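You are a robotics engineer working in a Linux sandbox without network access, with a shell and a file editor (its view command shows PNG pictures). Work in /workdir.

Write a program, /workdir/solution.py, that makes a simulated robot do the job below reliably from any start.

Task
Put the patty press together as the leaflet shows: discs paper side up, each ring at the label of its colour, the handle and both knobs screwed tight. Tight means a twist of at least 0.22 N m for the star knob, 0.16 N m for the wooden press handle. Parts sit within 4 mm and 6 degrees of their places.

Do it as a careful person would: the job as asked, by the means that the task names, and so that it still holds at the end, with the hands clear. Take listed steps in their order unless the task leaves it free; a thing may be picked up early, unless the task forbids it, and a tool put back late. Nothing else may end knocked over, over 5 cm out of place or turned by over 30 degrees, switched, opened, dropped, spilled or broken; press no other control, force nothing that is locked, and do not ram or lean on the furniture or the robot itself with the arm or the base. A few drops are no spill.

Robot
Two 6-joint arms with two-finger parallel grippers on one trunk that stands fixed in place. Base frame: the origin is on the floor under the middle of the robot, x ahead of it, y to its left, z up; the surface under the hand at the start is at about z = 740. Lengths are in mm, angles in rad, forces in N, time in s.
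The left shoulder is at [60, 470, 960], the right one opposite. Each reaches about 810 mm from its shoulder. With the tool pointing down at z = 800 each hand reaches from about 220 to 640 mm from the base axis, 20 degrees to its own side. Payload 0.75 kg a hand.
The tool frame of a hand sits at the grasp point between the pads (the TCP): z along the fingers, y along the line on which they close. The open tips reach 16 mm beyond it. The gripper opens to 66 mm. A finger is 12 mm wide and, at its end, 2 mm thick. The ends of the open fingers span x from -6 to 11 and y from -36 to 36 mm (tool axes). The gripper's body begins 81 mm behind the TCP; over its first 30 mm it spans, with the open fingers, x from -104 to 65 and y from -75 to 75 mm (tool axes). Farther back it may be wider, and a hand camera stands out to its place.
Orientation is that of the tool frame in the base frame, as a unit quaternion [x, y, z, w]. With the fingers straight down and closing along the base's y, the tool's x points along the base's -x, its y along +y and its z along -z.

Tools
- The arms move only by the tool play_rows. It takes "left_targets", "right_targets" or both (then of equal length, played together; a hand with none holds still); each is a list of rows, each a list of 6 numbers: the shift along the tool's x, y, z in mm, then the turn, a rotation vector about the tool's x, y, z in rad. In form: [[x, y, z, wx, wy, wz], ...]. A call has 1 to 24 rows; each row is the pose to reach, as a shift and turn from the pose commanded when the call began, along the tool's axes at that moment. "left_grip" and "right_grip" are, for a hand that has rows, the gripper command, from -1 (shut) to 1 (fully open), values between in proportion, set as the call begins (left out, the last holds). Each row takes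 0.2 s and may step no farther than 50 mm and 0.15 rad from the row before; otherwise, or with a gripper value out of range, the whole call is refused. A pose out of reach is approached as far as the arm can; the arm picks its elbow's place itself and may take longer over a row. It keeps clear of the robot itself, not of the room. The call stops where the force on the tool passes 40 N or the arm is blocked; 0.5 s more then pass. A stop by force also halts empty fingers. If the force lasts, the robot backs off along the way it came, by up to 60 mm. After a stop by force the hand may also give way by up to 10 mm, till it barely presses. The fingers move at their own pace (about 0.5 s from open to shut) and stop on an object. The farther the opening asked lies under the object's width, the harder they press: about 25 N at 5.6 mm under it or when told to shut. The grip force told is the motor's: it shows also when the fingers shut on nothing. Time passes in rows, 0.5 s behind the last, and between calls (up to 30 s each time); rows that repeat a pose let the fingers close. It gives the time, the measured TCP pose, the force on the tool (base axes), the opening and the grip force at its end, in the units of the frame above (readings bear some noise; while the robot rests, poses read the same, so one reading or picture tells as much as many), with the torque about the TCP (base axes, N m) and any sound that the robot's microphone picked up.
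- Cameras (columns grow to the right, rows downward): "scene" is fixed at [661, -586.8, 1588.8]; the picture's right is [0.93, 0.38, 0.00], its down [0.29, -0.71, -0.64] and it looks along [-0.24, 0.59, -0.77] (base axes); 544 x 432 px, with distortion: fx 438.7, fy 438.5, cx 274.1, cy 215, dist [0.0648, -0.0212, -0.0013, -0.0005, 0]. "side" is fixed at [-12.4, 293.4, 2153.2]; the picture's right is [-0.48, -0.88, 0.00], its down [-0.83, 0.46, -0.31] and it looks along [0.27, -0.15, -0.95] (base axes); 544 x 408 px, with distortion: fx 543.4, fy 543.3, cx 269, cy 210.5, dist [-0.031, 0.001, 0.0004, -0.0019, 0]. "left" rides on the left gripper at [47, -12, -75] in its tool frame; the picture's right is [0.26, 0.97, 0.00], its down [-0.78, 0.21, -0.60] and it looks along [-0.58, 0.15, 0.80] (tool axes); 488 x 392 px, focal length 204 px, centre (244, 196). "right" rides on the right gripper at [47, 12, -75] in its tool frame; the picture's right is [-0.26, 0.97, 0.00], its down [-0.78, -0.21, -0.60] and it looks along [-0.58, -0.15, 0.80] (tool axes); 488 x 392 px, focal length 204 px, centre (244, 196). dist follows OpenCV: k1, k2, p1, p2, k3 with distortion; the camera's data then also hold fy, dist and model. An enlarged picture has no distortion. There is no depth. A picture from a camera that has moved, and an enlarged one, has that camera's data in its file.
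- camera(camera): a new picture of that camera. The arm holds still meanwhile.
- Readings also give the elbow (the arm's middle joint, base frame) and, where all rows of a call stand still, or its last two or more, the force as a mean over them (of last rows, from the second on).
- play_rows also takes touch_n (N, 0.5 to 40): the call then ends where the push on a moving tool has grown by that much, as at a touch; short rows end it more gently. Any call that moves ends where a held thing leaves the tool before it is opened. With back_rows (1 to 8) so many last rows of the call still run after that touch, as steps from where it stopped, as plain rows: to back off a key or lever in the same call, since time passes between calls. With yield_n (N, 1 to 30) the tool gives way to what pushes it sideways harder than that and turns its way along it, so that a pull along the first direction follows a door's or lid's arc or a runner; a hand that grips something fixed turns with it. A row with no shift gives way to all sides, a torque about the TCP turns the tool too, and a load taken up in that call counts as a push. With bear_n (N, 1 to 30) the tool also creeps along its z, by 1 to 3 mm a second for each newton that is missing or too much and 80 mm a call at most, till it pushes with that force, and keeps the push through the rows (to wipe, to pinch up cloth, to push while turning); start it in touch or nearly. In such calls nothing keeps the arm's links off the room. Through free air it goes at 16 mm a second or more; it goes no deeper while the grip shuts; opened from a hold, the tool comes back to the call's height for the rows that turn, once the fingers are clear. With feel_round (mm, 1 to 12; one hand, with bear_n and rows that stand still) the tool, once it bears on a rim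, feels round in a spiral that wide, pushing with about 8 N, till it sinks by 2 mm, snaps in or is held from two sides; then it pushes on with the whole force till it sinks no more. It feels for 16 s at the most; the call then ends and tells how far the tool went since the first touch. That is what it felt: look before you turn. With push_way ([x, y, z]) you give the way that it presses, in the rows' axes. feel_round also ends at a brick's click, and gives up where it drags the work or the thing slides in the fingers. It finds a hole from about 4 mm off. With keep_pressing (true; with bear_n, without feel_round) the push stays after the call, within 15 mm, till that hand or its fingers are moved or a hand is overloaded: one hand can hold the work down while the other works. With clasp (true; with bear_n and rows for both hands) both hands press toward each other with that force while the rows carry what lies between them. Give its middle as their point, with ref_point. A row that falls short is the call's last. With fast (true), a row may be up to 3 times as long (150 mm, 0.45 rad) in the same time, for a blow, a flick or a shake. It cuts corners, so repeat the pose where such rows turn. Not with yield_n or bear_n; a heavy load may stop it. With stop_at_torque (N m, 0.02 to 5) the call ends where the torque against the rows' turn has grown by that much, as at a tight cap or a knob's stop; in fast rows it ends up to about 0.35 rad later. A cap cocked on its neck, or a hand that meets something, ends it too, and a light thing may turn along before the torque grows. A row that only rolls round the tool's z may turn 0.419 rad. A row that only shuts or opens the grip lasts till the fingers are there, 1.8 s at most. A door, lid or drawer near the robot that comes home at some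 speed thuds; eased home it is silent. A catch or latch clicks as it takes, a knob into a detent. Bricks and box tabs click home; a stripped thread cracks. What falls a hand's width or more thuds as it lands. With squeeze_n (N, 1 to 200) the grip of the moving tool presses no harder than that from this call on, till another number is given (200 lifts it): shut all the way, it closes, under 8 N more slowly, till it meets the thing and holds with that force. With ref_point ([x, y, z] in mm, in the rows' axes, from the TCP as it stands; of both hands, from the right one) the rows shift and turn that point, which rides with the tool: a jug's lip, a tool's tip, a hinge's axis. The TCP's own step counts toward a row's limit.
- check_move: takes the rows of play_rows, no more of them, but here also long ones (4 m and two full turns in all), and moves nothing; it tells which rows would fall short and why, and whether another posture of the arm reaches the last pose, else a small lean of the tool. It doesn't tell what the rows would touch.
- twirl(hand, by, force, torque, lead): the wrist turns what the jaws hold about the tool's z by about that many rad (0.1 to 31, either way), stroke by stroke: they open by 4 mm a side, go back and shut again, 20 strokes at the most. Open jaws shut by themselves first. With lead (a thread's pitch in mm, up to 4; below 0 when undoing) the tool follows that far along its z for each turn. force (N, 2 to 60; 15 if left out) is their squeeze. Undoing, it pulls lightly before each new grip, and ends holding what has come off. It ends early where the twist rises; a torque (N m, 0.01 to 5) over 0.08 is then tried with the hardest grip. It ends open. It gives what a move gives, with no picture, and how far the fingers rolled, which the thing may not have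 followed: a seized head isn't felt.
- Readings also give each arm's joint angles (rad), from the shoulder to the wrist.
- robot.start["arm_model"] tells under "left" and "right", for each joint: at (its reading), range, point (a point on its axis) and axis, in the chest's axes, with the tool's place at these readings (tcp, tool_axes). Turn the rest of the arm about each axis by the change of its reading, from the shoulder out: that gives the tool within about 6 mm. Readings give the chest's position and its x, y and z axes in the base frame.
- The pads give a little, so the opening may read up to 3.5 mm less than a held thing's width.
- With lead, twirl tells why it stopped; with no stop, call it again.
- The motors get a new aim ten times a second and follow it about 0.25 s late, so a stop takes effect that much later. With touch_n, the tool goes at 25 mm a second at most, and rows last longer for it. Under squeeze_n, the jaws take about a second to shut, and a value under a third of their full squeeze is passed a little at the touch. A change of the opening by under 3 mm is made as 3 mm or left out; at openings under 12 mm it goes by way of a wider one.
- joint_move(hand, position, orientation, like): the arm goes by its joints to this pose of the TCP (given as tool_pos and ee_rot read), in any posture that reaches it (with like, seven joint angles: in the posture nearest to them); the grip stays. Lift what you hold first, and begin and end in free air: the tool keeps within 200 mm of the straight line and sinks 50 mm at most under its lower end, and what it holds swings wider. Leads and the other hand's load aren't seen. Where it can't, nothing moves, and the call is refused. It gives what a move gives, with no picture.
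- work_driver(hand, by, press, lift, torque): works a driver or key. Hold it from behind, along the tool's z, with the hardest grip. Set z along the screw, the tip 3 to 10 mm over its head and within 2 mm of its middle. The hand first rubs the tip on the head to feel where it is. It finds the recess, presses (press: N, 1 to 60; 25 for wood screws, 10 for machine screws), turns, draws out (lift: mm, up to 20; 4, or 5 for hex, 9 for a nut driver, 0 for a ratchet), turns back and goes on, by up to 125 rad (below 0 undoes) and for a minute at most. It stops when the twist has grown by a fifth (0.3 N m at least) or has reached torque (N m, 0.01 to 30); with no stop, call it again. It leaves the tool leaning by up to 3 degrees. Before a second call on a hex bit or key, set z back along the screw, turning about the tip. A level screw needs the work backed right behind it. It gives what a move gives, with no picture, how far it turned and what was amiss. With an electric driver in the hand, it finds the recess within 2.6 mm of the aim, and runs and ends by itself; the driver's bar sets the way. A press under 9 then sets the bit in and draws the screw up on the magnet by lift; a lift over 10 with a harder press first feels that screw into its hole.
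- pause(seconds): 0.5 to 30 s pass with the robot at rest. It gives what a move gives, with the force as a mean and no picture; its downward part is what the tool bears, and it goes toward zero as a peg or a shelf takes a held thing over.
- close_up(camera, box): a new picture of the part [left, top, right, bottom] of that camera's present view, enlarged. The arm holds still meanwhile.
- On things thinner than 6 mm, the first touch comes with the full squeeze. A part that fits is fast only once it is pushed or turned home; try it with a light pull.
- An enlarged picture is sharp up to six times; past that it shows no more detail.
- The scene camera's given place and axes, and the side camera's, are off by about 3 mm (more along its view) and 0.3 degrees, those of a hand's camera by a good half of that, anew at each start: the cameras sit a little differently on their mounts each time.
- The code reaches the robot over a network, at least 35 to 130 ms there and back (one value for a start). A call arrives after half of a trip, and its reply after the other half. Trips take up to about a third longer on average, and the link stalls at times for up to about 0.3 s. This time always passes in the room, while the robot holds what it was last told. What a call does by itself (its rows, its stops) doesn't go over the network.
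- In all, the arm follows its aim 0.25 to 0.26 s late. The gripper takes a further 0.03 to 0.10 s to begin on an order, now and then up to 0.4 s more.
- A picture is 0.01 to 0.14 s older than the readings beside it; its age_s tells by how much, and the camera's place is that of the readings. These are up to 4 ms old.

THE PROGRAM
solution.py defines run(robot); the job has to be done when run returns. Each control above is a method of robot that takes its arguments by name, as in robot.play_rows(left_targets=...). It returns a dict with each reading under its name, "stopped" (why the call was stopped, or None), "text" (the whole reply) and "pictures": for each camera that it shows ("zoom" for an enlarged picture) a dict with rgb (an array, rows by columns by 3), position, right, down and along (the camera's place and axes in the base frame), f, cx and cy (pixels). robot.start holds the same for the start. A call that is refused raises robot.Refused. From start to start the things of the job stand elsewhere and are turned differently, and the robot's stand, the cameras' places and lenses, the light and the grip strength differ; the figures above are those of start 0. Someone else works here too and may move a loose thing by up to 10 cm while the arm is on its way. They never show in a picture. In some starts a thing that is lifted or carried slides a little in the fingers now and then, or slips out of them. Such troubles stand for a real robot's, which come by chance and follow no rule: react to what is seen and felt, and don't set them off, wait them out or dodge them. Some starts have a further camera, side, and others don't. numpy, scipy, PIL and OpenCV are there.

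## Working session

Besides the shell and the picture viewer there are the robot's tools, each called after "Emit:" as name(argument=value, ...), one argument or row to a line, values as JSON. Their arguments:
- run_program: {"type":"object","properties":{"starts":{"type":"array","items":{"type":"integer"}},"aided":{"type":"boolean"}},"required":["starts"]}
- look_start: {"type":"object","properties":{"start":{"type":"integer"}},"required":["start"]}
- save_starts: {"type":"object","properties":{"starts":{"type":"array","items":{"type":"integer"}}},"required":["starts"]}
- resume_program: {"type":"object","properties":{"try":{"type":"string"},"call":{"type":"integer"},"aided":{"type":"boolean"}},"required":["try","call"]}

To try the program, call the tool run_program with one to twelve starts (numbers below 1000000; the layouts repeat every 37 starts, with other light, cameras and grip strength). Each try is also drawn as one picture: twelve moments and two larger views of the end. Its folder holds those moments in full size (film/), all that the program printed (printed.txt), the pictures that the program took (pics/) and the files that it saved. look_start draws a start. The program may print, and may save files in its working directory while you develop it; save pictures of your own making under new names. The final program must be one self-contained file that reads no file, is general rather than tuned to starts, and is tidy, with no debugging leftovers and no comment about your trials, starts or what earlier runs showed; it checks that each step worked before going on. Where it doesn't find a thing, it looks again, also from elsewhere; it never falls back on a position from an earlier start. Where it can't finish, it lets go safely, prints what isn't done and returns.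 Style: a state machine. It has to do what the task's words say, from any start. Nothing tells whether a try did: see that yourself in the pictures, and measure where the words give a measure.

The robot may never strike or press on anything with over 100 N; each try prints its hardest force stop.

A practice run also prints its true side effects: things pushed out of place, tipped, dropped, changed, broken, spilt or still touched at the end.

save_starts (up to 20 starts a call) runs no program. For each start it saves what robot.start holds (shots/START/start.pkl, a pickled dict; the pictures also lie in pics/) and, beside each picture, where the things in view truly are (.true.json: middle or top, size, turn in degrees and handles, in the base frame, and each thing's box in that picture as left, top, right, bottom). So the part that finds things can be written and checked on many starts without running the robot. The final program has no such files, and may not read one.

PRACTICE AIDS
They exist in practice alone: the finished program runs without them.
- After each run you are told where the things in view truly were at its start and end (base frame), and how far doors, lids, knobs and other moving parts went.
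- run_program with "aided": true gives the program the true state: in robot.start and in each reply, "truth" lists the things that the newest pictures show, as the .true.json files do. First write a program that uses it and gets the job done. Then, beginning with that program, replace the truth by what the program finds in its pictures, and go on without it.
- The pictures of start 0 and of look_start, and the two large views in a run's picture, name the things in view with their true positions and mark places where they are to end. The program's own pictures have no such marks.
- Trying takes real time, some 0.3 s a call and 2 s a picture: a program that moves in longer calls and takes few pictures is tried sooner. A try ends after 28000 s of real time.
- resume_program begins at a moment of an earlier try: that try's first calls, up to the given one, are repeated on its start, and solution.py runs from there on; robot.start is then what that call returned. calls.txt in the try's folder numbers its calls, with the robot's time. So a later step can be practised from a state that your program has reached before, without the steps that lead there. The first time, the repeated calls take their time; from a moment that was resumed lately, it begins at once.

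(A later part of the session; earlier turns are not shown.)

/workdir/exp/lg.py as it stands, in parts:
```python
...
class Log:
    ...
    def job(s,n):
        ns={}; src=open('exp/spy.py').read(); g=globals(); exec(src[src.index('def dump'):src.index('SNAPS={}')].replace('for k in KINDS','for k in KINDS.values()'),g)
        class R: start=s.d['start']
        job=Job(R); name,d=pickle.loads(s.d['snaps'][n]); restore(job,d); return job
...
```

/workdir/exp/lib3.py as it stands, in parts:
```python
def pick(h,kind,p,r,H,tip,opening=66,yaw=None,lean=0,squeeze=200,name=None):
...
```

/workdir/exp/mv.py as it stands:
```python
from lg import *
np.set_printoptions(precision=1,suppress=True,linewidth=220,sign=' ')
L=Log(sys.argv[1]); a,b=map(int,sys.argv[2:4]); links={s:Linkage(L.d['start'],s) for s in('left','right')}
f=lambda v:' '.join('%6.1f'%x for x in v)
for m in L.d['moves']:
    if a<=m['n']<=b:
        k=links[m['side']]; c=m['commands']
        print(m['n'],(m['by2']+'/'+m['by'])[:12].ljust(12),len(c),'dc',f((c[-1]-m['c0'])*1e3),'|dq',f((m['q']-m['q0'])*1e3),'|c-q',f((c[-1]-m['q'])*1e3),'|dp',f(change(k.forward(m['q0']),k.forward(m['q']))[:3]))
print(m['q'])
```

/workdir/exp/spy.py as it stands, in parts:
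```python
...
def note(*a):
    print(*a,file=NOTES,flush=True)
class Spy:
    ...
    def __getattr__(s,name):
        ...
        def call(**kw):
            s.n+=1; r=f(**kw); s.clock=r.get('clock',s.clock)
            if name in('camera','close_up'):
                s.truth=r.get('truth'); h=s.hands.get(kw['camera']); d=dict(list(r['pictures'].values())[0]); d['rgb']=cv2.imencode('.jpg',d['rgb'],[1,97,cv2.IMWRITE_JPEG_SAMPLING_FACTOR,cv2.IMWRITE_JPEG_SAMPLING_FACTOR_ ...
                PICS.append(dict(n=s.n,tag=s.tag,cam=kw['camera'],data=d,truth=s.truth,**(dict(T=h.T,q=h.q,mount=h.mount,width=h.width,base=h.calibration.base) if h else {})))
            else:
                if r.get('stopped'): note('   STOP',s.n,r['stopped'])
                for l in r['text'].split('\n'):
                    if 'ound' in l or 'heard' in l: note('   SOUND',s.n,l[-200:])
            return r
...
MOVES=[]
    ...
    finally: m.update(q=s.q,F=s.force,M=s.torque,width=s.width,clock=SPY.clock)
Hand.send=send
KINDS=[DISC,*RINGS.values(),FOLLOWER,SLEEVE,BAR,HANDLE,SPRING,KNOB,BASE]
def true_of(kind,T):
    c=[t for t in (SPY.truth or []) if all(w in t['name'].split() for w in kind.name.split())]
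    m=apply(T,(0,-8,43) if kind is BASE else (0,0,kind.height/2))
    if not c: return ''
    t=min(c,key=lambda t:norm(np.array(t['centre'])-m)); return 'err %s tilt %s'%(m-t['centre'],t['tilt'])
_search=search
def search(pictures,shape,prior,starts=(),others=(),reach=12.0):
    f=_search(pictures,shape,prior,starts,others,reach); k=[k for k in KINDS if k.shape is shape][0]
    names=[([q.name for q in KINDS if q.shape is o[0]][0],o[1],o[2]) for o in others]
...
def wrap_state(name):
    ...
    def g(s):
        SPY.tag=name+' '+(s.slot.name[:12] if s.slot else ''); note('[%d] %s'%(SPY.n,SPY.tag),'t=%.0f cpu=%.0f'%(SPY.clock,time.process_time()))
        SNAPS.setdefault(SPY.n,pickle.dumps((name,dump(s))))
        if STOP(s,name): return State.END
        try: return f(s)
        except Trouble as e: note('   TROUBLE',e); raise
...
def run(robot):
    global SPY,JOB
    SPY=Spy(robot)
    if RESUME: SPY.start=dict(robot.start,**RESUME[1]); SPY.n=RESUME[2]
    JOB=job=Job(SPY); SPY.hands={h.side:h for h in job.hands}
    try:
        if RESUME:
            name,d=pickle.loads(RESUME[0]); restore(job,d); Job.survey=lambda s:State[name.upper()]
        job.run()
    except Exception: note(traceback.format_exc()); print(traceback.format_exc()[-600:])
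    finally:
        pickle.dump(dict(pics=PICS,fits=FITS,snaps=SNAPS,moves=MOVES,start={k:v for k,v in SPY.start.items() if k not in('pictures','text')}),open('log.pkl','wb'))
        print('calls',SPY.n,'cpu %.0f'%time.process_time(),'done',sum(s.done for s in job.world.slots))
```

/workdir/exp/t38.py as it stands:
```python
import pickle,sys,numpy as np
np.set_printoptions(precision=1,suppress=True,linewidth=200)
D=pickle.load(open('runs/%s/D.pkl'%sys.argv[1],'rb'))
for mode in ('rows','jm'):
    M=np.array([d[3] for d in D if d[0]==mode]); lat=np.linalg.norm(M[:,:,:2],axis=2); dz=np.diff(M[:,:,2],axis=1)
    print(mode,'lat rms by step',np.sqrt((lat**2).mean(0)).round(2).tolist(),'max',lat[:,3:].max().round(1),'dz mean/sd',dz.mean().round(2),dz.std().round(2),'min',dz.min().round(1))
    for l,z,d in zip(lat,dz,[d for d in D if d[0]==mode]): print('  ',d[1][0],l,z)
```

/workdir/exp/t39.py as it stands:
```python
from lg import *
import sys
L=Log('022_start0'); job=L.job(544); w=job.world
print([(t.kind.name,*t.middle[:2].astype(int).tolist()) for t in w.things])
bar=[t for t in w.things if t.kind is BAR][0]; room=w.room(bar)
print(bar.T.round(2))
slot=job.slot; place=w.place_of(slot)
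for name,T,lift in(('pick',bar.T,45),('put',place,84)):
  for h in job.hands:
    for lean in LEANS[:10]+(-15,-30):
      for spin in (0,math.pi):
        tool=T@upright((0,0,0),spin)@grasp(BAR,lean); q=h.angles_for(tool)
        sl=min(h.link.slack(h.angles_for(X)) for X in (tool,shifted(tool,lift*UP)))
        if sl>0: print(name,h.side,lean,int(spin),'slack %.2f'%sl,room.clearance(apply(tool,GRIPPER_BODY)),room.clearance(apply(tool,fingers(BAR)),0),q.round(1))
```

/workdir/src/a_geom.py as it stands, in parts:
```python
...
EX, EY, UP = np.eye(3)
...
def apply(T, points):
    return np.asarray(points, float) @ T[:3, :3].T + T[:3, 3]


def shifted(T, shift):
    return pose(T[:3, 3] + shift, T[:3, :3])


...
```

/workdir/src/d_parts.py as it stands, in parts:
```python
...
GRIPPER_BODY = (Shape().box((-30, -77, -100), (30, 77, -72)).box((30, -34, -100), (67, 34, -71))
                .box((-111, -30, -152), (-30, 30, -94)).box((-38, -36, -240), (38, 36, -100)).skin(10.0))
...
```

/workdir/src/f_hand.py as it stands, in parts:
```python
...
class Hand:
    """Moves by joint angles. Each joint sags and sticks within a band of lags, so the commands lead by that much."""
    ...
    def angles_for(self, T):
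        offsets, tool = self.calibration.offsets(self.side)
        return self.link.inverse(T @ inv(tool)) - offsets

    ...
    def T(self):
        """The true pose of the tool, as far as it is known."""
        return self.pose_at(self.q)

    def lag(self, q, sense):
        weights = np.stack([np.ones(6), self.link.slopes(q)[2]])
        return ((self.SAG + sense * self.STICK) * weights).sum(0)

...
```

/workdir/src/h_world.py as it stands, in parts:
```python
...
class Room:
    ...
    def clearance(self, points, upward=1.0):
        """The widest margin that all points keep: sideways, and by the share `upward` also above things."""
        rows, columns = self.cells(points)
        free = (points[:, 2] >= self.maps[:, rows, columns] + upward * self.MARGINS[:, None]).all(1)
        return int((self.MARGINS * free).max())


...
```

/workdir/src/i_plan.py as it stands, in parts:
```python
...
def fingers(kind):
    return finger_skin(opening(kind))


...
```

Emit:
run_program(
  starts=[0,1,2,3,7,8],
  aided=true,
)

```text
start 0: the program ran to its end; ended at 1501 s after 1370 calls; force stops 1, the hardest at 40 N; side effects: press handle is still touched; picture: runs/026_start0/film.png
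truly, at the start (base frame, mm): patty press base middle [478.0, -7.0, 797.0], turned -85.0 degrees; lifter disc middle [325.0, 203.0, 744.0], turned -91.0 degrees; red mould ring middle [529.0, 443.0, 753.0], turned 151.0 degrees; press follower middle [515.0, 260.0, 758.0], turned 180.0 degrees; lifter disc middle [315.0, 286.0, 744.0], turned 29.0 degrees; yellow mould ring middle [403.0, 228.0, 753.0], turned 83.0 degrees; press follower middle [648.0, 298.0, 758.0], turned -125.0 degrees; lifter disc middle [338.0, 406.0, 744.0], turned 63.0 degrees; green mould ring middle [529.0, 334.0, 753.0], turned -94.0 degrees; press follower middle [628.0, 393.0, 758.0], turned 13.0 degrees; press bar middle [329.0, 2.0, 752.0], turned -89.0 degrees; stop sleeve middle [382.0, -221.0, 763.0], turned -53.0 degrees; press spring middle [507.0, -224.0, 755.0], turned 157.0 degrees; stop sleeve middle [383.0, -112.0, 763.0], turned 24.0 degrees; press spring middle [274.0, -159.0, 755.0], turned 51.0 degrees; star knob middle [317.0, -226.0, 752.0], turned -45.0 degrees
truly, at the end (base frame, mm): patty press base middle [478.0, -7.0, 797.0], turned -85.0 degrees; lifter disc middle [493.0, -84.0, 758.0], turned 149.0 degrees; red mould ring middle [479.0, 71.0, 767.0], turned -135.0 degrees; press follower middle [480.0, 71.0, 781.0], turned -46.0 degrees; lifter disc middle [486.0, -7.0, 758.0], turned -60.0 degrees; yellow mould ring middle [487.0, -7.0, 767.0], turned -6.0 degrees; press follower middle [492.0, -86.0, 781.0], turned -95.0 degrees; lifter disc middle [480.0, 71.0, 758.0], turned -72.0 degrees; green mould ring middle [493.0, -85.0, 767.0], turned -65.0 degrees; press follower middle [488.0, -8.0, 781.0], turned -62.0 degrees; press bar middle [486.0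, -6.0, 812.0], turned -85.0 degrees; stop sleeve middle [498.0, -143.0, 777.0], turned -23.0 degrees; press spring middle [507.0, -224.0, 755.0], turned 157.0 degrees; stop sleeve middle [474.0, 130.0, 777.0], turned 9.0 degrees; press spring middle [274.0, -159.0, 755.0], turned 51.0 degrees; star knob middle [317.0, -226.0, 752.0], turned -45.0 degrees
insert (disc at the green label): the hand is held up
insert (disc at the green label): the hand is held up
insert (green ring): the hand is held up
grasp (sleeve on the red side's post): the fingers don't get down beside the sleeve
insert (bar): the hand is held up
recover (bar): stopped in row 5 (right hand): the force on the tool passed its limit at 40 N (the readings are from after the stop); the commanded pose is now the measured one
carry (handle): the base isn't seen
carry (handle): the base isn't seen
carry (handle): the base isn't seen
carry (handle): the base isn't seen
carry (handle): the base isn't seen
carry (handle): the base isn't seen
Not done: handle
calls 1370 cpu 112 done 12

start 1: the program ran to its end; ended at 1472 s after 1284 calls; force stops 0; side effects: press handle is still touched; picture: runs/026_start1/film.png
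truly, at the start (base frame, mm): patty press base middle [433.0, -48.0, 797.0], turned -89.0 degrees; lifter disc middle [304.0, 190.0, 744.0], turned -111.0 degrees; red mould ring middle [603.0, 313.0, 753.0], turned -167.0 degrees; press follower middle [635.0, 199.0, 758.0], turned 55.0 degrees; lifter disc middle [295.0, 278.0, 744.0], turned -64.0 degrees; yellow mould ring middle [428.0, 179.0, 753.0], turned -92.0 degrees; press follower middle [471.0, 264.0, 758.0], turned -177.0 degrees; lifter disc middle [314.0, 358.0, 744.0], turned -96.0 degrees; green mould ring middle [390.0, 297.0, 753.0], turned -85.0 degrees; press follower middle [504.0, 187.0, 758.0], turned 179.0 degrees; press bar middle [290.0, -50.0, 752.0], turned -90.0 degrees; stop sleeve middle [399.0, -288.0, 763.0], turned -157.0 degrees; press spring middle [661.0, -403.0, 755.0], turned -9.0 degrees; stop sleeve middle [457.0, -285.0, 763.0], turned -16.0 degrees; press spring middle [344.0, -95.0, 755.0], turned -146.0 degrees; star knob middle [321.0, -296.0, 752.0], turned -75.0 degrees
truly, at the end (base frame, mm): patty press base middle [433.0, -48.0, 797.0], turned -89.0 degrees; lifter disc middle [439.0, 30.0, 758.0], turned 158.0 degrees; red mould ring middle [438.0, 30.0, 767.0], turned -77.0 degrees; press follower middle [443.0, -124.0, 781.0], turned 85.0 degrees; lifter disc middle [441.0, -48.0, 758.0], turned 26.0 degrees; yellow mould ring middle [442.0, -49.0, 767.0], turned -46.0 degrees; press follower middle [438.0, 30.0, 781.0], turned 17.0 degrees; lifter disc middle [442.0, -126.0, 758.0], turned -20.0 degrees; green mould ring middle [442.0, -125.0, 767.0], turned -130.0 degrees; press follower middle [442.0, -49.0, 781.0], turned -62.0 degrees; press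 bar middle [440.0, -49.0, 812.0], turned -89.0 degrees; stop sleeve middle [437.0, 89.0, 777.0], turned -74.0 degrees; press spring middle [661.0, -403.0, 755.0], turned -9.0 degrees; stop sleeve middle [444.0, -185.0, 777.0], turned -2.0 degrees; press spring middle [344.0, -95.0, 755.0], turned -146.0 degrees; star knob middle [321.0, -296.0, 752.0], turned -75.0 degrees
carry (sleeve on the red side's post): the base isn't seen
carry (sleeve on the red side's post): the base isn't seen
carry (sleeve on the red side's post): the base isn't seen
carry (handle): the base isn't seen
carry (handle): the base isn't seen
carry (handle): the base isn't seen
carry (handle): the base isn't seen
carry (handle): the base isn't seen
carry (handle): the base isn't seen
Not done: handle
calls 1284 cpu 109 done 12

start 2: the program ran to its end; ended at 1441 s after 1239 calls; force stops 0; side effects: press stop1 is still touched; picture: runs/026_start2/film.png
truly, at the start (base frame, mm): patty press base middle [509.0, -43.0, 797.0], turned -94.0 degrees; lifter disc middle [269.0, 218.0, 744.0], turned -54.0 degrees; red mould ring middle [446.0, 358.0, 753.0], turned -102.0 degrees; press follower middle [581.0, 201.0, 758.0], turned 179.0 degrees; lifter disc middle [369.0, 211.0, 744.0], turned -86.0 degrees; yellow mould ring middle [445.0, 175.0, 753.0], turned -90.0 degrees; press follower middle [681.0, 214.0, 758.0], turned -85.0 degrees; lifter disc middle [346.0, 339.0, 744.0], turned -106.0 degrees; green mould ring middle [462.0, 254.0, 753.0], turned -83.0 degrees; press follower middle [541.0, 319.0, 758.0], turned -80.0 degrees; press bar middle [331.0, 2.0, 752.0], turned -90.0 degrees; stop sleeve middle [341.0, -203.0, 763.0], turned -101.0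 degrees; press spring middle [447.0, -451.0, 755.0], turned -82.0 degrees; stop sleeve middle [419.0, -276.0, 763.0], turned -175.0 degrees; press spring middle [469.0, -254.0, 755.0], turned -177.0 degrees; star knob middle [409.0, -206.0, 752.0], turned -99.0 degrees
truly, at the end (base frame, mm): patty press base middle [509.0, -43.0, 797.0], turned -94.0 degrees; lifter disc middle [523.0, 35.0, 758.0], turned -174.0 degrees; red mould ring middle [522.0, 35.0, 767.0], turned 78.0 degrees; press follower middle [518.0, -44.0, 781.0], turned -137.0 degrees; lifter disc middle [517.0, -43.0, 758.0], turned -160.0 degrees; yellow mould ring middle [517.0, -43.0, 767.0], turned -180.0 degrees; press follower middle [513.0, -122.0, 781.0], turned -129.0 degrees; lifter disc middle [512.0, -122.0, 758.0], turned 164.0 degrees; green mould ring middle [513.0, -122.0, 767.0], turned 97.0 degrees; press follower middle [523.0, 34.0, 781.0], turned 40.0 degrees; press bar middle [331.0, 2.0, 752.0], turned -90.0 degrees; stop sleeve middle [526.0, 93.0, 777.0], turned -116.0 degrees; press spring middle [447.0, -451.0, 755.0], turned -82.0 degrees; stop sleeve middle [423.0, -275.0, 793.0], turned -178.0 degrees; press spring middle [469.0, -254.0, 755.0], turned -177.0 degrees; star knob middle [409.0, -206.0, 752.0], turned -99.0 degrees
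insert (follower at the yellow label): the hand is held up
grasp (follower at the green label): the fingers don't get down beside the follower
grasp (follower at the green label): the fingers don't get down beside the follower
grasp (sleeve on the green side's post): the sleeve has shifted in the fingers
grasp (sleeve on the green side's post): the sleeve has shifted in the fingers
grasp (sleeve on the green side's post): the sleeve has shifted in the fingers
grasp (sleeve on the green side's post): the sleeve has shifted in the fingers
grasp (sleeve on the green side's post): the sleeve has shifted in the fingers
grasp (sleeve on the green side's post): the sleeve has shifted in the fingers
Not done: sleeve on the green side's post
calls 1239 cpu 117 done 10

start 3: the program ran to its end; ended at 905 s after 813 calls; force stops 0; side effects: none; picture: runs/026_start3/film.png
truly, at the start (base frame, mm): patty press base middle [550.0, 35.0, 797.0], turned -98.0 degrees; lifter disc middle [449.0, 282.0, 744.0], turned -86.0 degrees; red mould ring middle [620.0, 463.0, 753.0], turned 90.0 degrees; press follower middle [785.0, 324.0, 758.0], turned -176.0 degrees; lifter disc middle [427.0, 373.0, 744.0], turned -95.0 degrees; yellow mould ring middle [569.0, 267.0, 753.0], turned -68.0 degrees; press follower middle [633.0, 378.0, 758.0], turned 45.0 degrees; lifter disc middle [426.0, 458.0, 744.0], turned 66.0 degrees; green mould ring middle [541.0, 365.0, 753.0], turned -115.0 degrees; press follower middle [720.0, 415.0, 758.0], turned -35.0 degrees; press bar middle [440.0, 50.0, 752.0], turned -90.0 degrees; stop sleeve middle [560.0, -276.0, 763.0], turned 68.0 degrees; press spring middle [387.0, -112.0, 755.0], turned -100.0 degrees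; stop sleeve middle [614.0, -249.0, 763.0], turned -176.0 degrees; press spring middle [669.0, -255.0, 755.0], turned -149.0 degrees; star knob middle [436.0, -156.0, 752.0], turned -99.0 degrees
truly, at the end (base frame, mm): patty press base middle [550.0, 35.0, 797.0], turned -98.0 degrees; lifter disc middle [558.0, 34.0, 758.0], turned -41.0 degrees; red mould ring middle [569.0, 112.0, 767.0], turned 150.0 degrees; press follower middle [785.0, 324.0, 758.0], turned -176.0 degrees; lifter disc middle [547.0, -43.0, 758.0], turned -21.0 degrees; yellow mould ring middle [558.0, 34.0, 767.0], turned -83.0 degrees; press follower middle [569.0, 113.0, 781.0], turned 134.0 degrees; lifter disc middle [570.0, 112.0, 758.0], turned -129.0 degrees; green mould ring middle [547.0, -43.0, 767.0], turned -85.0 degrees; press follower middle [559.0, 33.0, 781.0], turned -80.0 degrees; press bar middle [440.0, 50.0, 752.0], turned -90.0 degrees; stop sleeve middle [560.0, -276.0, 763.0], turned 68.0 degrees; press spring middle [387.0, -112.0, 755.0], turned -100.0 degrees; stop sleeve middle [614.0, -249.0, 763.0], turned -176.0 degrees; press spring middle [669.0, -255.0, 755.0], turned -149.0 degrees; star knob middle [436.0, -156.0, 752.0], turned -99.0 degrees
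insert (disc at the red label): the hand is held up
insert (disc at the green label): the hand is held up
insert (disc at the green label): the hand is held up
No follower is found that a hand can take.
Not done: follower at the green label
calls 813 cpu 112 done 8

start 7: the program ran to its end; ended at 8324 s after 4561 calls; force stops 0; side effects: none; picture: runs/026_start7/film.png
truly, at the start (base frame, mm): patty press base middle [445.0, -11.0, 797.0], turned -90.0 degrees; lifter disc middle [373.0, 199.0, 744.0], turned 79.0 degrees; red mould ring middle [531.0, 353.0, 753.0], turned -113.0 degrees; press follower middle [538.0, 237.0, 758.0], turned -81.0 degrees; lifter disc middle [322.0, 296.0, 744.0], turned -169.0 degrees; yellow mould ring middle [451.0, 221.0, 753.0], turned -100.0 degrees; press follower middle [679.0, 302.0, 758.0], turned 154.0 degrees; lifter disc middle [365.0, 381.0, 744.0], turned 117.0 degrees; green mould ring middle [445.0, 322.0, 753.0], turned -87.0 degrees; press follower middle [708.0, 397.0, 758.0], turned 140.0 degrees; press bar middle [300.0, 32.0, 752.0], turned -94.0 degrees; stop sleeve middle [559.0, 57.0, 763.0], turned -105.0 degrees; press spring middle [421.0, -332.0, 755.0], turned -106.0 degrees; stop sleeve middle [291.0, -319.0, 763.0], turned -177.0 degrees; press spring middle [542.0, -393.0, 755.0], turned 163.0 degrees; star knob middle [365.0, -265.0, 752.0], turned -77.0 degrees
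truly, at the end (base frame, mm): patty press base middle [444.0, -13.0, 797.0], turned -91.0 degrees; lifter disc middle [453.0, 64.0, 758.0], turned 107.0 degrees; red mould ring middle [453.0, 63.0, 767.0], turned -40.0 degrees; press follower middle [453.0, 62.0, 781.0], turned -126.0 degrees; lifter disc middle [452.0, -13.0, 758.0], turned 100.0 degrees; yellow mould ring middle [453.0, -13.0, 767.0], turned -102.0 degrees; press follower middle [454.0, -13.0, 781.0], turned -177.0 degrees; lifter disc middle [451.0, -92.0, 758.0], turned 176.0 degrees; green mould ring middle [452.0, -92.0, 767.0], turned 153.0 degrees; press follower middle [453.0, -93.0, 781.0], turned 63.0 degrees; press bar middle [451.0, -14.0, 812.0], turned -91.0 degrees; stop sleeve middle [453.0, 124.0, 777.0], turned -115.0 degrees; press spring middle [421.0, -332.0, 755.0], turned -106.0 degrees; stop sleeve middle [449.0, -150.0, 777.0], turned -142.0 degrees; press spring middle [542.0, -393.0, 755.0], turned 163.0 degrees; star knob middle [365.0, -265.0, 752.0], turned -77.0 degrees
insert (disc at the yellow label): the hand is held up
insert (disc at the green label): the hand is held up
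insert (red ring): the hand is held up
grasp (follower at the yellow label): the fingers don't get down beside the follower
grasp (follower at the yellow label): the fingers don't get down beside the follower
screw (handle): the handle doesn't get tight
screw (handle): the handle doesn't get tight
screw (handle): the handle doesn't get tight
screw (handle): the handle doesn't get tight
screw (handle): the base isn't seen
screw (handle): the handle doesn't get tight
Not done: handle
calls 4561 cpu 180 done 12

start 8: the program ran to its end; ended at 1259 s after 1182 calls; force stops 0; side effects: press bar is still touched; picture: runs/026_start8/film.png
truly, at the start (base frame, mm): patty press base middle [456.0, -97.0, 797.0], turned 80.0 degrees; lifter disc middle [403.0, 131.0, 744.0], turned -64.0 degrees; red mould ring middle [396.0, 309.0, 753.0], turned 138.0 degrees; press follower middle [688.0, 338.0, 758.0], turned 97.0 degrees; lifter disc middle [361.0, 213.0, 744.0], turned -90.0 degrees; yellow mould ring middle [488.0, 128.0, 753.0], turned -78.0 degrees; press follower middle [528.0, 237.0, 758.0], turned -96.0 degrees; lifter disc middle [288.0, 303.0, 744.0], turned 105.0 degrees; green mould ring middle [445.0, 215.0, 753.0], turned -90.0 degrees; press follower middle [639.0, 253.0, 758.0], turned -152.0 degrees; press bar middle [311.0, -74.0, 752.0], turned -95.0 degrees; stop sleeve middle [636.0, -357.0, 763.0], turned 138.0 degrees; press spring middle [399.0, -507.0, 755.0], turned 56.0 degrees; stop sleeve middle [476.0, -405.0, 763.0], turned 35.0 degrees; press spring middle [294.0, -288.0, 755.0], turned -116.0 degrees; star knob middle [364.0, -363.0, 752.0], turned 180.0 degrees
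truly, at the end (base frame, mm): patty press base middle [456.0, -97.0, 797.0], turned 80.0 degrees; lifter disc middle [435.0, -172.0, 758.0], turned -169.0 degrees; red mould ring middle [435.0, -171.0, 767.0], turned 137.0 degrees; press follower middle [461.0, -16.0, 781.0], turned 68.0 degrees; lifter disc middle [448.0, -96.0, 758.0], turned 164.0 degrees; yellow mould ring middle [449.0, -96.0, 767.0], turned -33.0 degrees; press follower middle [436.0, -171.0, 781.0], turned -81.0 degrees; lifter disc middle [462.0, -18.0, 758.0], turned 1.0 degrees; green mould ring middle [462.0, -17.0, 767.0], turned 1.0 degrees; press follower middle [449.0, -97.0, 781.0], turned -152.0 degrees; press bar middle [449.0, -105.0, 908.0], turned -100.0 degrees; stop sleeve middle [473.0, 40.0, 777.0], turned -163.0 degrees; press spring middle [399.0, -507.0, 755.0], turned 56.0 degrees; stop sleeve middle [424.0, -229.0, 777.0], turned 65.0 degrees; press spring middle [294.0, -288.0, 755.0], turned -116.0 degrees; star knob middle [364.0, -363.0, 752.0], turned 180.0 degrees
carry (bar): the base isn't seen
carry (bar): the base isn't seen
carry (bar): the base isn't seen
carry (bar): the base isn't seen
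carry (bar): the base isn't seen
carry (bar): the base isn't seen
Not done: bar
calls 1182 cpu 109 done 11
```

```bash
cd /workdir; for s in 0 2 3 7; do echo == $s; grep -B5 "TROUBLE the hand is held\|TROUBLE the fingers don" runs/026_start$s/notes.txt | grep -v "fit[0-9]* [st]" | cut -c1-190; done | head -90
```

```text
== 0
      held [ 7.5 -0.1 17.6] w 49.4 err [-1.2 -2.5  0.4] tilt 0
      base err [-0.1 -2.7  0. ] tilt 0 | held err [-1.8 -3.   0.5] tilt 0
      lower 2 calls [ 0.   1.5 -9.5  0.4  0.3  0. ] [79.5 -0.2  9.5] 2.1 1.5 
   TROUBLE the hand is held up
--
      held [ 8.   0.  18.2] w 49.4 err [-0.9 -2.2  0.6] tilt 0
      base err [ 0.2 -2.8  0. ] tilt 0 | held err [-1.3 -2.4  0.5] tilt 0
      lower 4 calls [-0.3  0.4 -6.6  0.2  0.2 -0.1] [78.4  0.2  6.6] 0.6 1.9 0.2 0.5 
   TROUBLE the hand is held up
--
      held [10.6  0.2 20.7] w 57.8 err [ 0.  -3.1 -0.5] tilt 0
      base err [-0.3 -2.8  0. ] tilt 0 | held err [-0.1 -3.6 -0.4] tilt 0
      lower 7 calls [-2.1  0.2 -2.9  0.5  0.5 -0.2] [78.3  2.1  6.9] 0.9 0.6 0.6 1.5 0.7 0.7 2.1 
   TROUBLE the hand is held up
--
[775] grasp sleeve on th t=863 cpu=68
      come_down_to 6 calls [-0.6 -0.7 -0.8  0.1 -0.  -0. ]
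   fit130 locate sleeve sup 0.87 n 150 [-1.1  2.2 -1.3 -0.2  0.   0.3]
      at [ 382.2 -115.   739.9] [  96.5 -111.7  -14.1] err [-0.8 -2.9 -0.1] tilt 0
      lower 7 calls [ -1.6   1.7 -10.1   0.5   0.3  -0.1] [  98.3 -110.3   29.1] 1.9 2.0 3.4 1.8 2.3 
   TROUBLE the fingers don't get down beside the sleeve
--
      held [ 6.4 -0.4 18.4] w 33.8 err [-0.9 -0.6  0.8] tilt 0
      base err [-0.5 -3.   0. ] tilt 0 | held err [-0.6 -1.1  1.8] tilt 0
      lower 2 calls [ 0.8 -0.7 -0.6  0.3 -0.1 -0.1] [-0.8 -0.7 95.6] 1.4 1.1 
      lower 1 calls [ -0.3  -1.2 -46.6   0.1   0.1   0.4] [-1.2  0.4 92.6]  
   TROUBLE the hand is held up
== 2
      held [-15.8   0.   27.5] w 22.6 err [-2.9 -0.4  1.3] tilt 0
      base err [-2.  -0.5  0. ] tilt 0 | held err [-2.5 -0.1  2.1] tilt 0
      lower 4 calls [-1.2  2.1 -8.7  0.7  0.2 -0.2] [ 2.   1.3 29.7] 1.2 2.6 2.4 
   TROUBLE the hand is held up
--
[698] grasp follower at  t=840 cpu=70
      come_down_to 5 calls [ 1.   0.1  0.4 -0.  -0.1  0.1]
   fit119 locate follower sup 0.96 n 186 [-0.6 -0.   0.5 -0.   0.  -0. ]
      at [679.5 211.8 740. ] [-267.6  144.3  -14. ] err [-1.5 -2.2  0. ] tilt 0
      lower 6 calls [-3.   0.5 -9.3  0.3  0.8 -0.2] [-267.3  147.3   21.3] 0.6 0.3 0.2 0.8 3.0 
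   TROUBLE the fingers don't get down beside the follower
--
[729] grasp follower at  t=872 cpu=75
      come_down_to 4 calls [-0.9  0.1 -1.8  0.2  0.6  0.3]
   fit124 locate follower sup 0.96 n 193 [-0.   0.   0.4  0.  -0.1  0. ]
      at [679.9 211.9 740. ] [-267.6  144.4  -14. ] err [-1.1 -2.1  0. ] tilt 0
      lower 5 calls [ -2.4   1.5 -10.2   0.2   0.7   0.2] [-266.3  146.9   22.2] 0.4 1.2 2.3 2.8 
   TROUBLE the fingers don't get down beside the follower
== 3
      held [-0.4 -0.1 17.6] w 48.8 err [-4.6 -0.7  0.8] tilt 0
      base err [-3.2 -1.5  0. ] tilt 0 | held err [-4.4 -1.   1.2] tilt 0
      lower 6 calls [-3.1  1.2 -6.2  0.   0.5 -0.2] [-77.3   3.2   6.2] 0.9 1.1 2.4 2.1 3.3 
   TROUBLE the hand is held up
--
      held [ 6.9  0.  18.5] w 49.2 err [-3.  -1.   1.6] tilt 0
      base err [-2.4 -1.6  0. ] tilt 0 | held err [-2.6 -1.   0.8] tilt 0
      lower 3 calls [-0.6  1.8 -6.9  0.4  0.4 -0. ] [79.7  0.9  6.9] 3.0 1.9 
   TROUBLE the hand is held up
--
      held [ 7.2 -0.  18.4] w 49.2 err [-2.7 -1.1  0.5] tilt 1
      base err [-2.2 -1.6  0. ] tilt 0 | held err [-2.6 -1.4  0.5] tilt 1
      lower 10 calls [-0.3  1.2 -3.2  0.2  0.  -0.2] [79.1  0.5  3.2] 1.7 2.4 2.9 0.9 0.6 0.4 1.2 1.2 
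   TROUBLE the hand is held up
== 7
      held [ 5.5  0.  18.1] w 49.0 err [ 0.  -2.1  0.5] tilt 1
      base err [ 0.9 -2.9  0. ] tilt 0 | held err [-0.3 -1.7  0.9] tilt 1
      lower 4 calls [ -3.4   4.  -10.9   0.8   0.8   0. ] [ 4.   3.4 10.9] 1.2 2.5 5.3 
   TROUBLE the hand is held up
--
      held [ 7.2  0.1 18.3] w 49.0 err [ 0.1 -2.3  0.2] tilt 0
      base err [ 1.2 -3.   0. ] tilt 0 | held err [ 0.3 -1.3  0.2] tilt 0
      lower 5 calls [ -1.2   0.7 -12.7   0.3  -0.    0.2] [78.7  1.2 12.7] 2.7 0.9 1.4 
   TROUBLE the hand is held up
--
      held [ 1.6  0.1 24. ] w 57.3 err [ 2.4 -2.5 -0.1] tilt 0
      base err [ 1.6 -2.6  0. ] tilt 0 | held err [ 2.6 -2.3  1.2] tilt 0
      lower 5 calls [-2.5  4.3 -7.8  1.   0.6 -0. ] [-73.7   2.6  11.8] 0.4 0.9 2.3 5.0 
   TROUBLE the hand is held up
--
[664] grasp follower at  t=660 cpu=59
      come_down_to 5 calls [-0.8  1.5 -1.3  0.2  0.2  0.5]
   fit114 locate follower sup 0.99 n 135 [-0.1 -0.2  0.1 -0.1  0.1 -0. ]
      at [714.7 391.9 740. ] [-406.8  257.2  -14. ] err [ 6.7 -5.1  0. ] tilt 0
      lower 6 calls [-3.1  2.4 -7.6  0.4  0.7  0.1] [-404.4  260.3   19.6] 0.5 1.2 1.9 2.7 3.9 
   TROUBLE the fingers don't get down beside the follower
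--
[693] grasp follower at  t=699 cpu=64
      come_down_to 5 calls [-0.2  0.8 -1.6 -0.   0.1  0.3]
   fit119 locate follower sup 0.97 n 138 [-0.2 -0.1  0.1 -0.1  0.2 -0. ]
      at [684.7 297.  740. ] [-311.8  227.8  -14. ] err [ 5.7 -5.   0. ] tilt 0
      lower 5 calls [ -3.9   1.1 -12.3   0.3   1.   -0. ] [-310.8  231.7   24.3] 0.6 1.3 2.5 4.0 
```

```bash
cd /workdir && for r in 022_start0 022_start2 024_start0 025_start7 026_start0 026_start1 026_start2 026_start3 026_start7 026_start8; do echo $r $(stat -c '%y' runs/$r/solution.py | cut -c12-19) $(stat -c '%y' runs/$r/notes.txt | cut -c12-19) $(stat -c '%y' runs/$r/film.png | cut -c12-19) $(awk '{print $4}' runs/$r/calls.txt | sort | uniq -c | tr '\n' ' '); done; ls -l --time-style=full-iso runs/026_start7/pics | awk '{print $7,$9}' | sed -n '2~120p'; stat -c '%y %n' exp/t39.py exp/t38.py brief
```

```text
022_start0 12:58:00 13:14:20 00:00:00 62 camera 80 close_up 60 joint_move 362 play_rows
022_start2 12:58:01 13:01:24 00:00:00 17 camera 31 close_up 14 joint_move 62 play_rows
024_start0 13:52:55 13:56:04 00:00:00 99 joint_move 114 play_rows
025_start7 14:16:46 14:21:55 00:00:00 194 joint_move 232 play_rows
026_start0 14:24:06 14:51:32 00:00:00 82 camera 117 close_up 999 joint_move 172 play_rows
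026_start1 14:23:49 14:50:30 00:00:00 76 camera 113 close_up 919 joint_move 176 play_rows
026_start2 14:24:04 14:48:18 00:00:00 70 camera 103 close_up 890 joint_move 176 play_rows
026_start3 14:23:51 14:40:39 00:00:00 66 camera 88 close_up 545 joint_move 114 play_rows
026_start7 14:23:50 20:15:43 00:00:00 322 camera 347 close_up 2355 joint_move 1537 play_rows
026_start8 14:23:50 14:46:05 00:00:00 72 camera 105 close_up 847 joint_move 158 play_rows
00:00:00.000000000 000_left.json
00:00:00.000000000 1162_zoom.json
00:00:00.000000000 1540_right.json
00:00:00.000000000 1934_right.json
00:00:00.000000000 2324_right.json
00:00:00.000000000 2717_right.json
00:00:00.000000000 3100_right.json
00:00:00.000000000 3520_right.json
00:00:00.000000000 3898_zoom.json
00:00:00.000000000 4296_right.json
00:00:00.000000000 504_zoom.json
00:00:00.000000000 910_zoom.json
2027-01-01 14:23:07.819718881 +0000 exp/t39.py
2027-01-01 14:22:21.415717185 +0000 exp/t38.py
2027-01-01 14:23:36.855719942 +0000 brief
```

```bash
cd /workdir && cat > exp/t41.py <<'E'
from lg import *
import collections
for s in (0,1,2,3,7,8):
    L=Log('026_start%d'%s); print(s,collections.Counter(m['by'] for m in L.d['moves']))
E
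./py exp/t41.py; grep -n -B12 -A6 "TROUBLE the hand is held" runs/026_start7/notes.txt | head -24 | cut -c1-170; sed -n 100,130p runs/026_start7/calls.txt
```

```text
0 Counter({'follow': 69, 'grip': 67})
1 Counter({'follow': 68, 'grip': 65})
2 Counter({'follow': 67, 'grip': 67})
3 Counter({'follow': 56, 'grip': 33})
7 Counter({'grip': 549, 'follow': 538})
8 Counter({'follow': 69, 'grip': 62})
69-[127] carry disc at the  t=141 cpu=27
70-   fit39 see_held disc sup 0.98 n 150 [ 0.   0.  -0.1 -0.1 -0.   0. ]
71-      held [ 5.4  0.  18.2] w 49.0 err [ 0.  -3.   0.4] tilt 0
72-   fit40 track_base base sup 1.00 n 173 [-0.9 -1.1 -0.2  0.   0.  -0.1]
73-      base err [ 0.6 -2.6  0. ] tilt 0 | held err [-0.2 -1.   0.6] tilt 0
74-[132] insert disc at the  t=149 cpu=27
75-      come_down_to 6 calls [-1.3  0.4 -1.3  0.2  0.6  0.1]
76-   fit41 see_held disc sup 0.99 n 152 [ 0.  -0.  -0.   0.1  0.  -0. ]
77-      held [ 5.5  0.  18.1] w 49.0 err [ 0.  -2.1  0.5] tilt 1
78-   fit42 track_base base sup 0.97 n 177 [ 0.7 -0.8 -0.5 -0.1 -0.  -0.1]
79-      base err [ 0.9 -2.9  0. ] tilt 0 | held err [-0.3 -1.7  0.9] tilt 1
80-      lower 4 calls [ -3.4   4.  -10.9   0.8   0.8   0. ] [ 4.   3.4 10.9] 1.2 2.5 5.3 
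81:   TROUBLE the hand is held up
82-[149] recover disc at the  t=161 cpu=27
83-[153] set_down disc at the  t=170 cpu=27
84-      come_down_to 5 calls [-0.2  0.9 -0.3  0.1 -0.1  0.4]
85-      lower 6 calls [-1.  -0.1 -0.9 -0.1  0.3  0.5] [-308.5 -126.6  -14.1] 1.0 0.9 1.3 0.7 0.6 1.0 
86-[174] choose disc at the  t=188 cpu=27
87-   plan left 23 0.9 0.3 [327.9 294.5 744.5] None
--
131-      come_down_to 6 calls [ 0.9 -0.3  1.6  0.1 -0.4 -0.1]
132-   fit57 see_held disc sup 1.00 n 132 [-0. -0. -0.  0. -0. -0.]
133-      held [ 7.2  0.1 18.3] w 49.0 err [-0.3 -1.5  0.5] tilt 0
134-   fit58 track_base base sup 0.95 n 174 [-0.2 -0.2 -0.6 -0.1  0.3  0. ]
100 114.3 s joint_move
101 115.1 s joint_move
102 115.9 s joint_move
103 116.7 s joint_move
104 117.4 s joint_move
105 117.5 s camera
106 117.6 s close_up
107 119.6 s play_rows
108 125.1 s play_rows
109 125.9 s joint_move
110 125.9 s camera
111 128.7 s joint_move
112 129.5 s joint_move
113 130.3 s joint_move
114 131.1 s joint_move
115 131.9 s joint_move
116 132.0 s close_up
117 132.8 s joint_move
118 133.6 s joint_move
119 134.4 s joint_move
120 135.2 s joint_move
121 136.7 s play_rows
122 137.5 s joint_move
123 138.3 s joint_move
124 139.1 s joint_move
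125 139.9 s joint_move
126 140.7 s joint_move
127 140.7 s close_up
128 146.3 s play_rows
129 148.0 s play_rows
130 148.8 s joint_move
```

```bash
cd /workdir && python3 - <<'E'
s=open('exp/spy.py').read()
s=s.replace('''Hand.send=send
''','''Hand.send=send
_anchor=Hand.anchor
def anchor(s,command):
    m=dict(n=SPY.n,side=s.side,c0=s.command,q0=s.q,commands=np.array([command]),tag=SPY.tag,by='anchor',by2=sys._getframe(2).f_code.co_name,sense=s.sense.copy()); MOVES.append(m)
    try: _anchor(s,command)
    finally: m.update(q=s.q,F=s.force,M=s.torque,width=s.width,clock=SPY.clock)
Hand.anchor=anchor
CAP=3600; T0=time.time()
class Cap(Exception): pass
''')
s=s.replace('''            s.n+=1; r=f(**kw);''','''            if time.time()-T0>CAP: raise Cap()
            s.n+=1; r=f(**kw);''')
s=s.replace("'t=%.0f cpu=%.0f'%(SPY.clock,time.process_time())","'t=%.0f cpu=%.0f real=%.0f'%(SPY.clock,time.process_time(),time.time()-T0)")
s=s.replace("    except Exception: note(","    except Cap: print('CAP')\n    except Exception: note(")
open('exp/spy.py','w').write(s)
E
echo "STOP=lambda job,name:name in('verify','recover')" > tmp/stop.py; ./mk resume 026_start7 132 tmp/stop.py
```

```text
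(no output)
```

Emit:
resume_program(
  try="026_start7",
  call=132,
  aided=true,
)

```text
start 7: the program ran to its end; ended at 163 s after 20 calls; force stops 0; side effects: press disc1 is still touched; picture: runs/027_start7/film.png
truly, at the start (base frame, mm): patty press base middle [445.0, -11.0, 797.0], turned -90.0 degrees; lifter disc middle [373.0, 199.0, 744.0], turned 79.0 degrees; red mould ring middle [531.0, 353.0, 753.0], turned -113.0 degrees; press follower middle [538.0, 237.0, 758.0], turned -81.0 degrees; lifter disc middle [322.0, 296.0, 744.0], turned -169.0 degrees; yellow mould ring middle [451.0, 221.0, 753.0], turned -100.0 degrees; press follower middle [679.0, 302.0, 758.0], turned 154.0 degrees; lifter disc middle [365.0, 381.0, 744.0], turned 117.0 degrees; green mould ring middle [445.0, 322.0, 753.0], turned -87.0 degrees; press follower middle [708.0, 397.0, 758.0], turned 140.0 degrees; press bar middle [300.0, 32.0, 752.0], turned -94.0 degrees; stop sleeve middle [559.0, 57.0, 763.0], turned -105.0 degrees; press spring middle [421.0, -332.0, 755.0], turned -106.0 degrees; stop sleeve middle [291.0, -319.0, 763.0], turned -177.0 degrees; press spring middle [542.0, -393.0, 755.0], turned 163.0 degrees; star knob middle [365.0, -265.0, 752.0], turned -77.0 degrees
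truly, at the end (base frame, mm): patty press base middle [445.0, -11.0, 797.0], turned -90.0 degrees; lifter disc middle [454.0, 66.0, 758.0], turned 108.0 degrees; red mould ring middle [531.0, 353.0, 753.0], turned -113.0 degrees; press follower middle [538.0, 237.0, 758.0], turned -81.0 degrees; lifter disc middle [455.0, -14.0, 783.0], turned 101.0 degrees; yellow mould ring middle [475.0, 255.0, 753.0], turned -101.0 degrees; press follower middle [679.0, 302.0, 758.0], turned 154.0 degrees; lifter disc middle [365.0, 381.0, 744.0], turned 117.0 degrees; green mould ring middle [445.0, 322.0, 753.0], turned -87.0 degrees; press follower middle [708.0, 397.0, 758.0], turned 140.0 degrees; press bar middle [300.0, 32.0, 752.0], turned -94.0 degrees; stop sleeve middle [559.0, 57.0, 763.0], turned -105.0 degrees; press spring middle [421.0, -332.0, 755.0], turned -106.0 degrees; stop sleeve middle [291.0, -319.0, 763.0], turned -177.0 degrees; press spring middle [542.0, -393.0, 755.0], turned 163.0 degrees; star knob middle [365.0, -265.0, 752.0], turned -77.0 degrees
insert (disc at the yellow label): the hand is held up
calls 152 cpu 1 done 1
```

```bash
cd /workdir && cat runs/027_start7/notes.txt | cut -c1-160; ./py exp/mv.py 027_start7 130 160
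```

```text
[132] insert disc at the  t=0 cpu=0 real=102
      come_down_to 6 calls [-1.5  0.6 -1.5  0.1  0.5 -0. ]
   fit0 see_held disc sup 1.00 n 154 [ 0.  -0.  -0.   0.1 -0.  -0. ]
      held [ 5.5  0.  18.2] w 49.0 err [ 0.1 -1.3  0.7] tilt 1
   fit1 track_base base sup 0.97 n 178 [ 0.4 -0.8 -0.4 -0.1  0.1 -0. ]
      base err [ 1. -3.  0.] tilt 0 | held err [ 0.1 -1.   2. ] tilt 1
      lower 7 calls [-0.1  0.1 -3.7  0.1  0.2 -0.1] [0.1 0.1 3.7] 0.2 0.7 0.3 0.5 0.9 0.1 0.1 
   TROUBLE the hand is held up
[152] recover disc at the  t=163 cpu=1 real=119
132 glide/anchor 1 dc   -1.8   14.7   -5.4    2.8   -3.7   -2.6 |dq    0.3   -0.1   -2.9    0.2   -6.8    0.1 |c-q   -2.0   -8.5   -9.8    2.8   -4.6   -2.6 |dp    1.5   -1.5    1.6
133 glide/anchor 1 dc   -1.7   20.2   -3.3    5.0  -17.0   -9.0 |dq   -0.1   19.6   -0.1   -0.0  -14.0   -0.0 |c-q   -3.6   -7.9  -13.0    7.9   -7.5  -11.6 |dp    0.2   -0.3  -11.0
134 glide/anchor 1 dc    0.0    0.0   10.8    0.0    0.0    0.0 |dq   -1.2    0.4    1.9    6.7   -4.9   -4.9 |c-q   -2.3   -8.4   -4.1    1.2   -2.6   -6.6 |dp    0.4   -0.1   -0.6
135 glide/anchor 1 dc    0.0   24.5   13.5    2.0  -37.9   -3.0 |dq   -0.6   23.2   11.4    0.3  -33.5   -0.1 |c-q   -1.7   -7.0   -2.1    3.0   -7.1   -9.6 |dp   -0.3   -0.2  -15.9
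136 glide/anchor 1 dc    0.0   26.8    9.3    2.2  -36.0   -3.1 |dq    0.0   27.7    7.1   -0.0  -34.8   -0.0 |c-q   -1.8   -7.9    0.1    5.2   -8.2  -12.7 |dp    0.2   -0.3  -17.1
137 glide/anchor 1 dc    0.0   29.0    5.1    2.3  -34.0   -3.1 |dq   -0.2   28.4    5.5   12.0  -34.7  -17.9 |c-q   -1.5   -7.3   -0.4   -4.6   -7.5    2.1 |dp    1.2    0.8  -16.9
140 steer/anchor 1 dc   -0.9    3.5    0.4   -0.0   -1.4   -1.1 |dq    0.1    5.0    1.9   -4.9   -4.1    0.0 |c-q   -2.5   -8.9   -1.9    0.3   -4.8    1.0 |dp   -0.9    0.1   -3.5
141 steer/anchor 1 dc   -0.2    3.5    0.3    0.1   -4.0   -0.6 |dq   -0.1    3.7   -0.4    0.1   -0.1    0.1 |c-q   -2.7   -9.0   -1.3    0.4   -8.7    0.4 |dp   -0.4    0.4   -2.1
142 steer/anchor 1 dc   -0.2    3.6    0.2    0.2   -6.0   -0.6 |dq    0.1    1.8    0.7   -0.0   -4.8    0.0 |c-q   -3.0   -7.2   -1.8    0.6   -9.8   -0.2 |dp    0.3   -0.2   -1.0
143 steer/anchor 1 dc   -0.2    3.6    0.2    0.2   -4.6   -0.5 |dq   -0.4    4.8   -0.4   -0.1   -2.9   -0.1 |c-q   -2.8   -8.5   -1.1    0.8  -11.5   -0.7 |dp   -0.3   -0.0   -2.6
144 steer/anchor 1 dc    0.0    3.6    0.1    0.3   -5.2   -0.3 |dq    0.1    6.7   -0.2    0.1   -4.1    0.0 |c-q   -2.9  -11.5   -0.8    1.1  -12.6   -1.0 |dp   -0.2    0.3   -3.7
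145 steer/anchor 1 dc    0.0    3.7    0.0    0.3   -6.7   -0.4 |dq   -0.1    0.1    0.0    1.8   -5.0   -0.1 |c-q   -2.8   -7.9   -0.8   -0.3  -14.3   -1.3 |dp    0.7   -0.6    0.3
146 steer/anchor 1 dc   -0.0    3.7    0.0    0.3   -3.2   -0.4 |dq   -0.0    0.1    0.0    0.1   -0.0   -0.0 |c-q   -2.8   -4.4   -0.8   -0.1  -17.5   -1.7 |dp   -0.0    0.0   -0.1
147 insert/ancho 1 dc    2.8  -18.7   -6.3    0.3   14.7    1.7 |dq   -0.0    0.1    0.3   -0.1    3.3   -0.0 |c-q    0.0  -23.3   -7.5    0.2   -6.1    0.0 |dp   -0.5    0.6   -0.4
148 glide/anchor 1 dc    0.0  -14.8   -5.4   -2.8    3.7    2.6 |dq   -0.1   -0.1   -0.4    0.0   -0.3    0.0 |c-q    0.1  -37.9  -12.5   -2.6   -2.0    2.6 |dp    0.1   -0.2    0.2
149 glide/anchor 1 dc    0.0  -34.1   -2.9   -2.7   36.9    3.7 |dq    0.5  -27.0   -8.3   -1.8   37.2    0.0 |c-q   -0.4  -45.0   -7.0   -3.6   -2.3    6.3 |dp    0.4   -0.2   16.8
150 glide/anchor 1 dc    0.0   -4.1   -0.2   -4.0    3.8    7.5 |dq   -0.5   -7.6   -0.7   -2.2    1.7    6.9 |c-q    0.1  -41.4   -6.5   -5.4   -0.2    6.9 |dp    0.3   -1.3    4.8
151 step_through 1 dc   -0.1   18.3   -0.7    5.5   -2.6   -6.9 |dq   -0.1   -1.1    2.5    2.1   -4.9    0.1 |c-q    0.1  -22.1   -9.7   -1.9    2.1   -0.1 |dp    0.4   -0.1    0.1
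[-0.9  0.9  1.1  0.   0.8 -0.1]
```

```bash
cd /workdir && cat > exp/t42.py <<'E'
from lg import *
np.set_printoptions(precision=2,suppress=True)
for run,n in(('026_start7',664),('026_start7',693),('026_start2',698),('026_start0',775)):
    job=Log(run).job(n); h=job.move.pick.hand; T=job.move.pick.tool; kind=job.thing.kind
    print(run,n,h.side,job.move.pick.lean,T[:3,3],h.angles_for(T))
    for z in(32,24,16,8):
        a,b=h.angles_for(shifted(T,z*UP)),h.angles_for(shifted(T,(z-4)*UP)); print('   ',(b-a)*1e3,'lag',h.lag(a,np.sign(b-a))*1e3)
    room=job.world.room(job.thing); print(room.clearance(apply(T,GRIPPER_BODY)),room.clearance(apply(T,fingers(kind)),0), job.world.leaflet.T[:3,3])
E
./py exp/t42.py; grep -n -A8 "^\[664\]\|^\[693\]\|^\[72.\] grasp" runs/026_start7/notes.txt | cut -c1-170
```

```text
026_start7 664 left -30 [709.34 390.51 771.77] [-0.16  1.02  0.96  0.29  0.74  2.51]
    [ 0.    6.64  0.94  2.51 -7.2  -3.46] lag [ 0.   -8.71 -1.99  4.71 -6.63 -2.6 ]
    [ 0.    6.9   0.43  2.53 -6.95 -3.45] lag [ 0.   -8.71 -1.97  4.71 -6.62 -2.6 ]
    [ 0.    7.15 -0.07  2.55 -6.7  -3.43] lag [  0.    -8.71 -12.76   4.71  -6.61  -2.6 ]
    [ 0.    7.4  -0.58  2.56 -6.44 -3.4 ] lag [  0.    -8.71 -12.74   4.7   -6.61  -2.6 ]
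22 22 [608.4   15.87 742.19]
026_start7 693 left -30 [680.47 300.74 771.77] [-0.15  1.    1.   -0.48  0.78 -2.25]
    [ 0.    6.71  0.91 -2.97 -6.98  4.25] lag [ 0.   -8.57 -1.91 -6.1  -6.17  2.6 ]
    [ 0.    6.96  0.42 -2.99 -6.74  4.23] lag [ 0.   -8.57 -1.9  -6.07 -6.15  2.6 ]
    [ 0.    7.2  -0.07 -3.01 -6.5   4.2 ] lag [  0.    -8.57 -12.68  -6.05  -6.13   2.6 ]
    [ 0.    7.44 -0.56 -3.02 -6.26  4.16] lag [  0.    -8.58 -12.67  -6.03  -6.12   2.6 ]
14 22 [608.4   15.87 742.19]
026_start2 698 left -40 [677.02 217.17 770.74] [-0.22  1.1   0.87 -0.79  0.79 -1.85]
    [ 0.    7.21 -0.4  -4.08 -5.26  5.94] lag [  0.    -8.92 -12.85  -7.93  -5.74   2.6 ]
    [ 0.    7.48 -0.96 -4.03 -5.01  5.8 ] lag [  0.    -8.93 -12.84  -7.9   -5.71   2.6 ]
    [ 0.    7.75 -1.52 -3.97 -4.75  5.66] lag [  0.    -8.93 -12.83  -7.87  -5.67   2.6 ]
    [ 0.    8.02 -2.08 -3.89 -4.5   5.49] lag [  0.    -8.93 -12.81  -7.83  -5.63   2.6 ]
14 8 [582.68 -40.   745.04]
026_start0 775 left 30 [ 381.97 -115.13  780.57] [-1.07  1.04  0.91  0.04  0.69  0.02]
    [ 0.    6.23  1.6   0.13 -7.83 -0.18] lag [ 0.   -8.97 -2.14  3.06 -7.11 -2.6 ]
    [ 0.    6.51  1.05  0.13 -7.56 -0.18] lag [ 0.   -8.97 -2.12  3.05 -7.11 -2.6 ]
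    [ 0.    6.78  0.51  0.14 -7.29 -0.18] lag [ 0.   -8.97 -2.11  3.05 -7.11 -2.6 ]
    [ 0.    7.05 -0.03  0.14 -7.02 -0.18] lag [  0.    -8.97 -12.9    3.04  -7.11  -2.6 ]
22 22 [568.92 -38.5  743.76]
324:[664] grasp follower at  t=660 cpu=59
325-      come_down_to 5 calls [-0.8  1.5 -1.3  0.2  0.2  0.5]
326-   fit114 locate follower sup 0.99 n 135 [-0.1 -0.2  0.1 -0.1  0.1 -0. ]
327-      at [714.7 391.9 740. ] [-406.8  257.2  -14. ] err [ 6.7 -5.1  0. ] tilt 0
328-      lower 6 calls [-3.1  2.4 -7.6  0.4  0.7  0.1] [-404.4  260.3   19.6] 0.5 1.2 1.9 2.7 3.9 
329-   TROUBLE the fingers don't get down beside the follower
330-[676] recover follower at  t=670 cpu=59
331-   fit115 track_base base sup 0.00 n 0 [0. 0. 0. 0. 0. 0.]
332-   fit116 confirmed follower sup 0.99 n 143 [-0.4  0.1 -1.9  0.   0.6 -0. ]
--
338:[693] grasp follower at  t=699 cpu=64
339-      come_down_to 5 calls [-0.2  0.8 -1.6 -0.   0.1  0.3]
340-   fit119 locate follower sup 0.97 n 138 [-0.2 -0.1  0.1 -0.1  0.2 -0. ]
341-      at [684.7 297.  740. ] [-311.8  227.8  -14. ] err [ 5.7 -5.   0. ] tilt 0
342-      lower 5 calls [ -3.9   1.1 -12.3   0.3   1.   -0. ] [-310.8  231.7   24.3] 0.6 1.3 2.5 4.0 
343-   TROUBLE the fingers don't get down beside the follower
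344-[704] recover follower at  t=708 cpu=64
345-   fit120 track_base base sup 0.00 n 0 [0. 0. 0. 0. 0. 0.]
346-   fit121 confirmed follower sup 0.93 n 150 [-0.8 -0.  -2.   0.2  0.6 -0. ]
```

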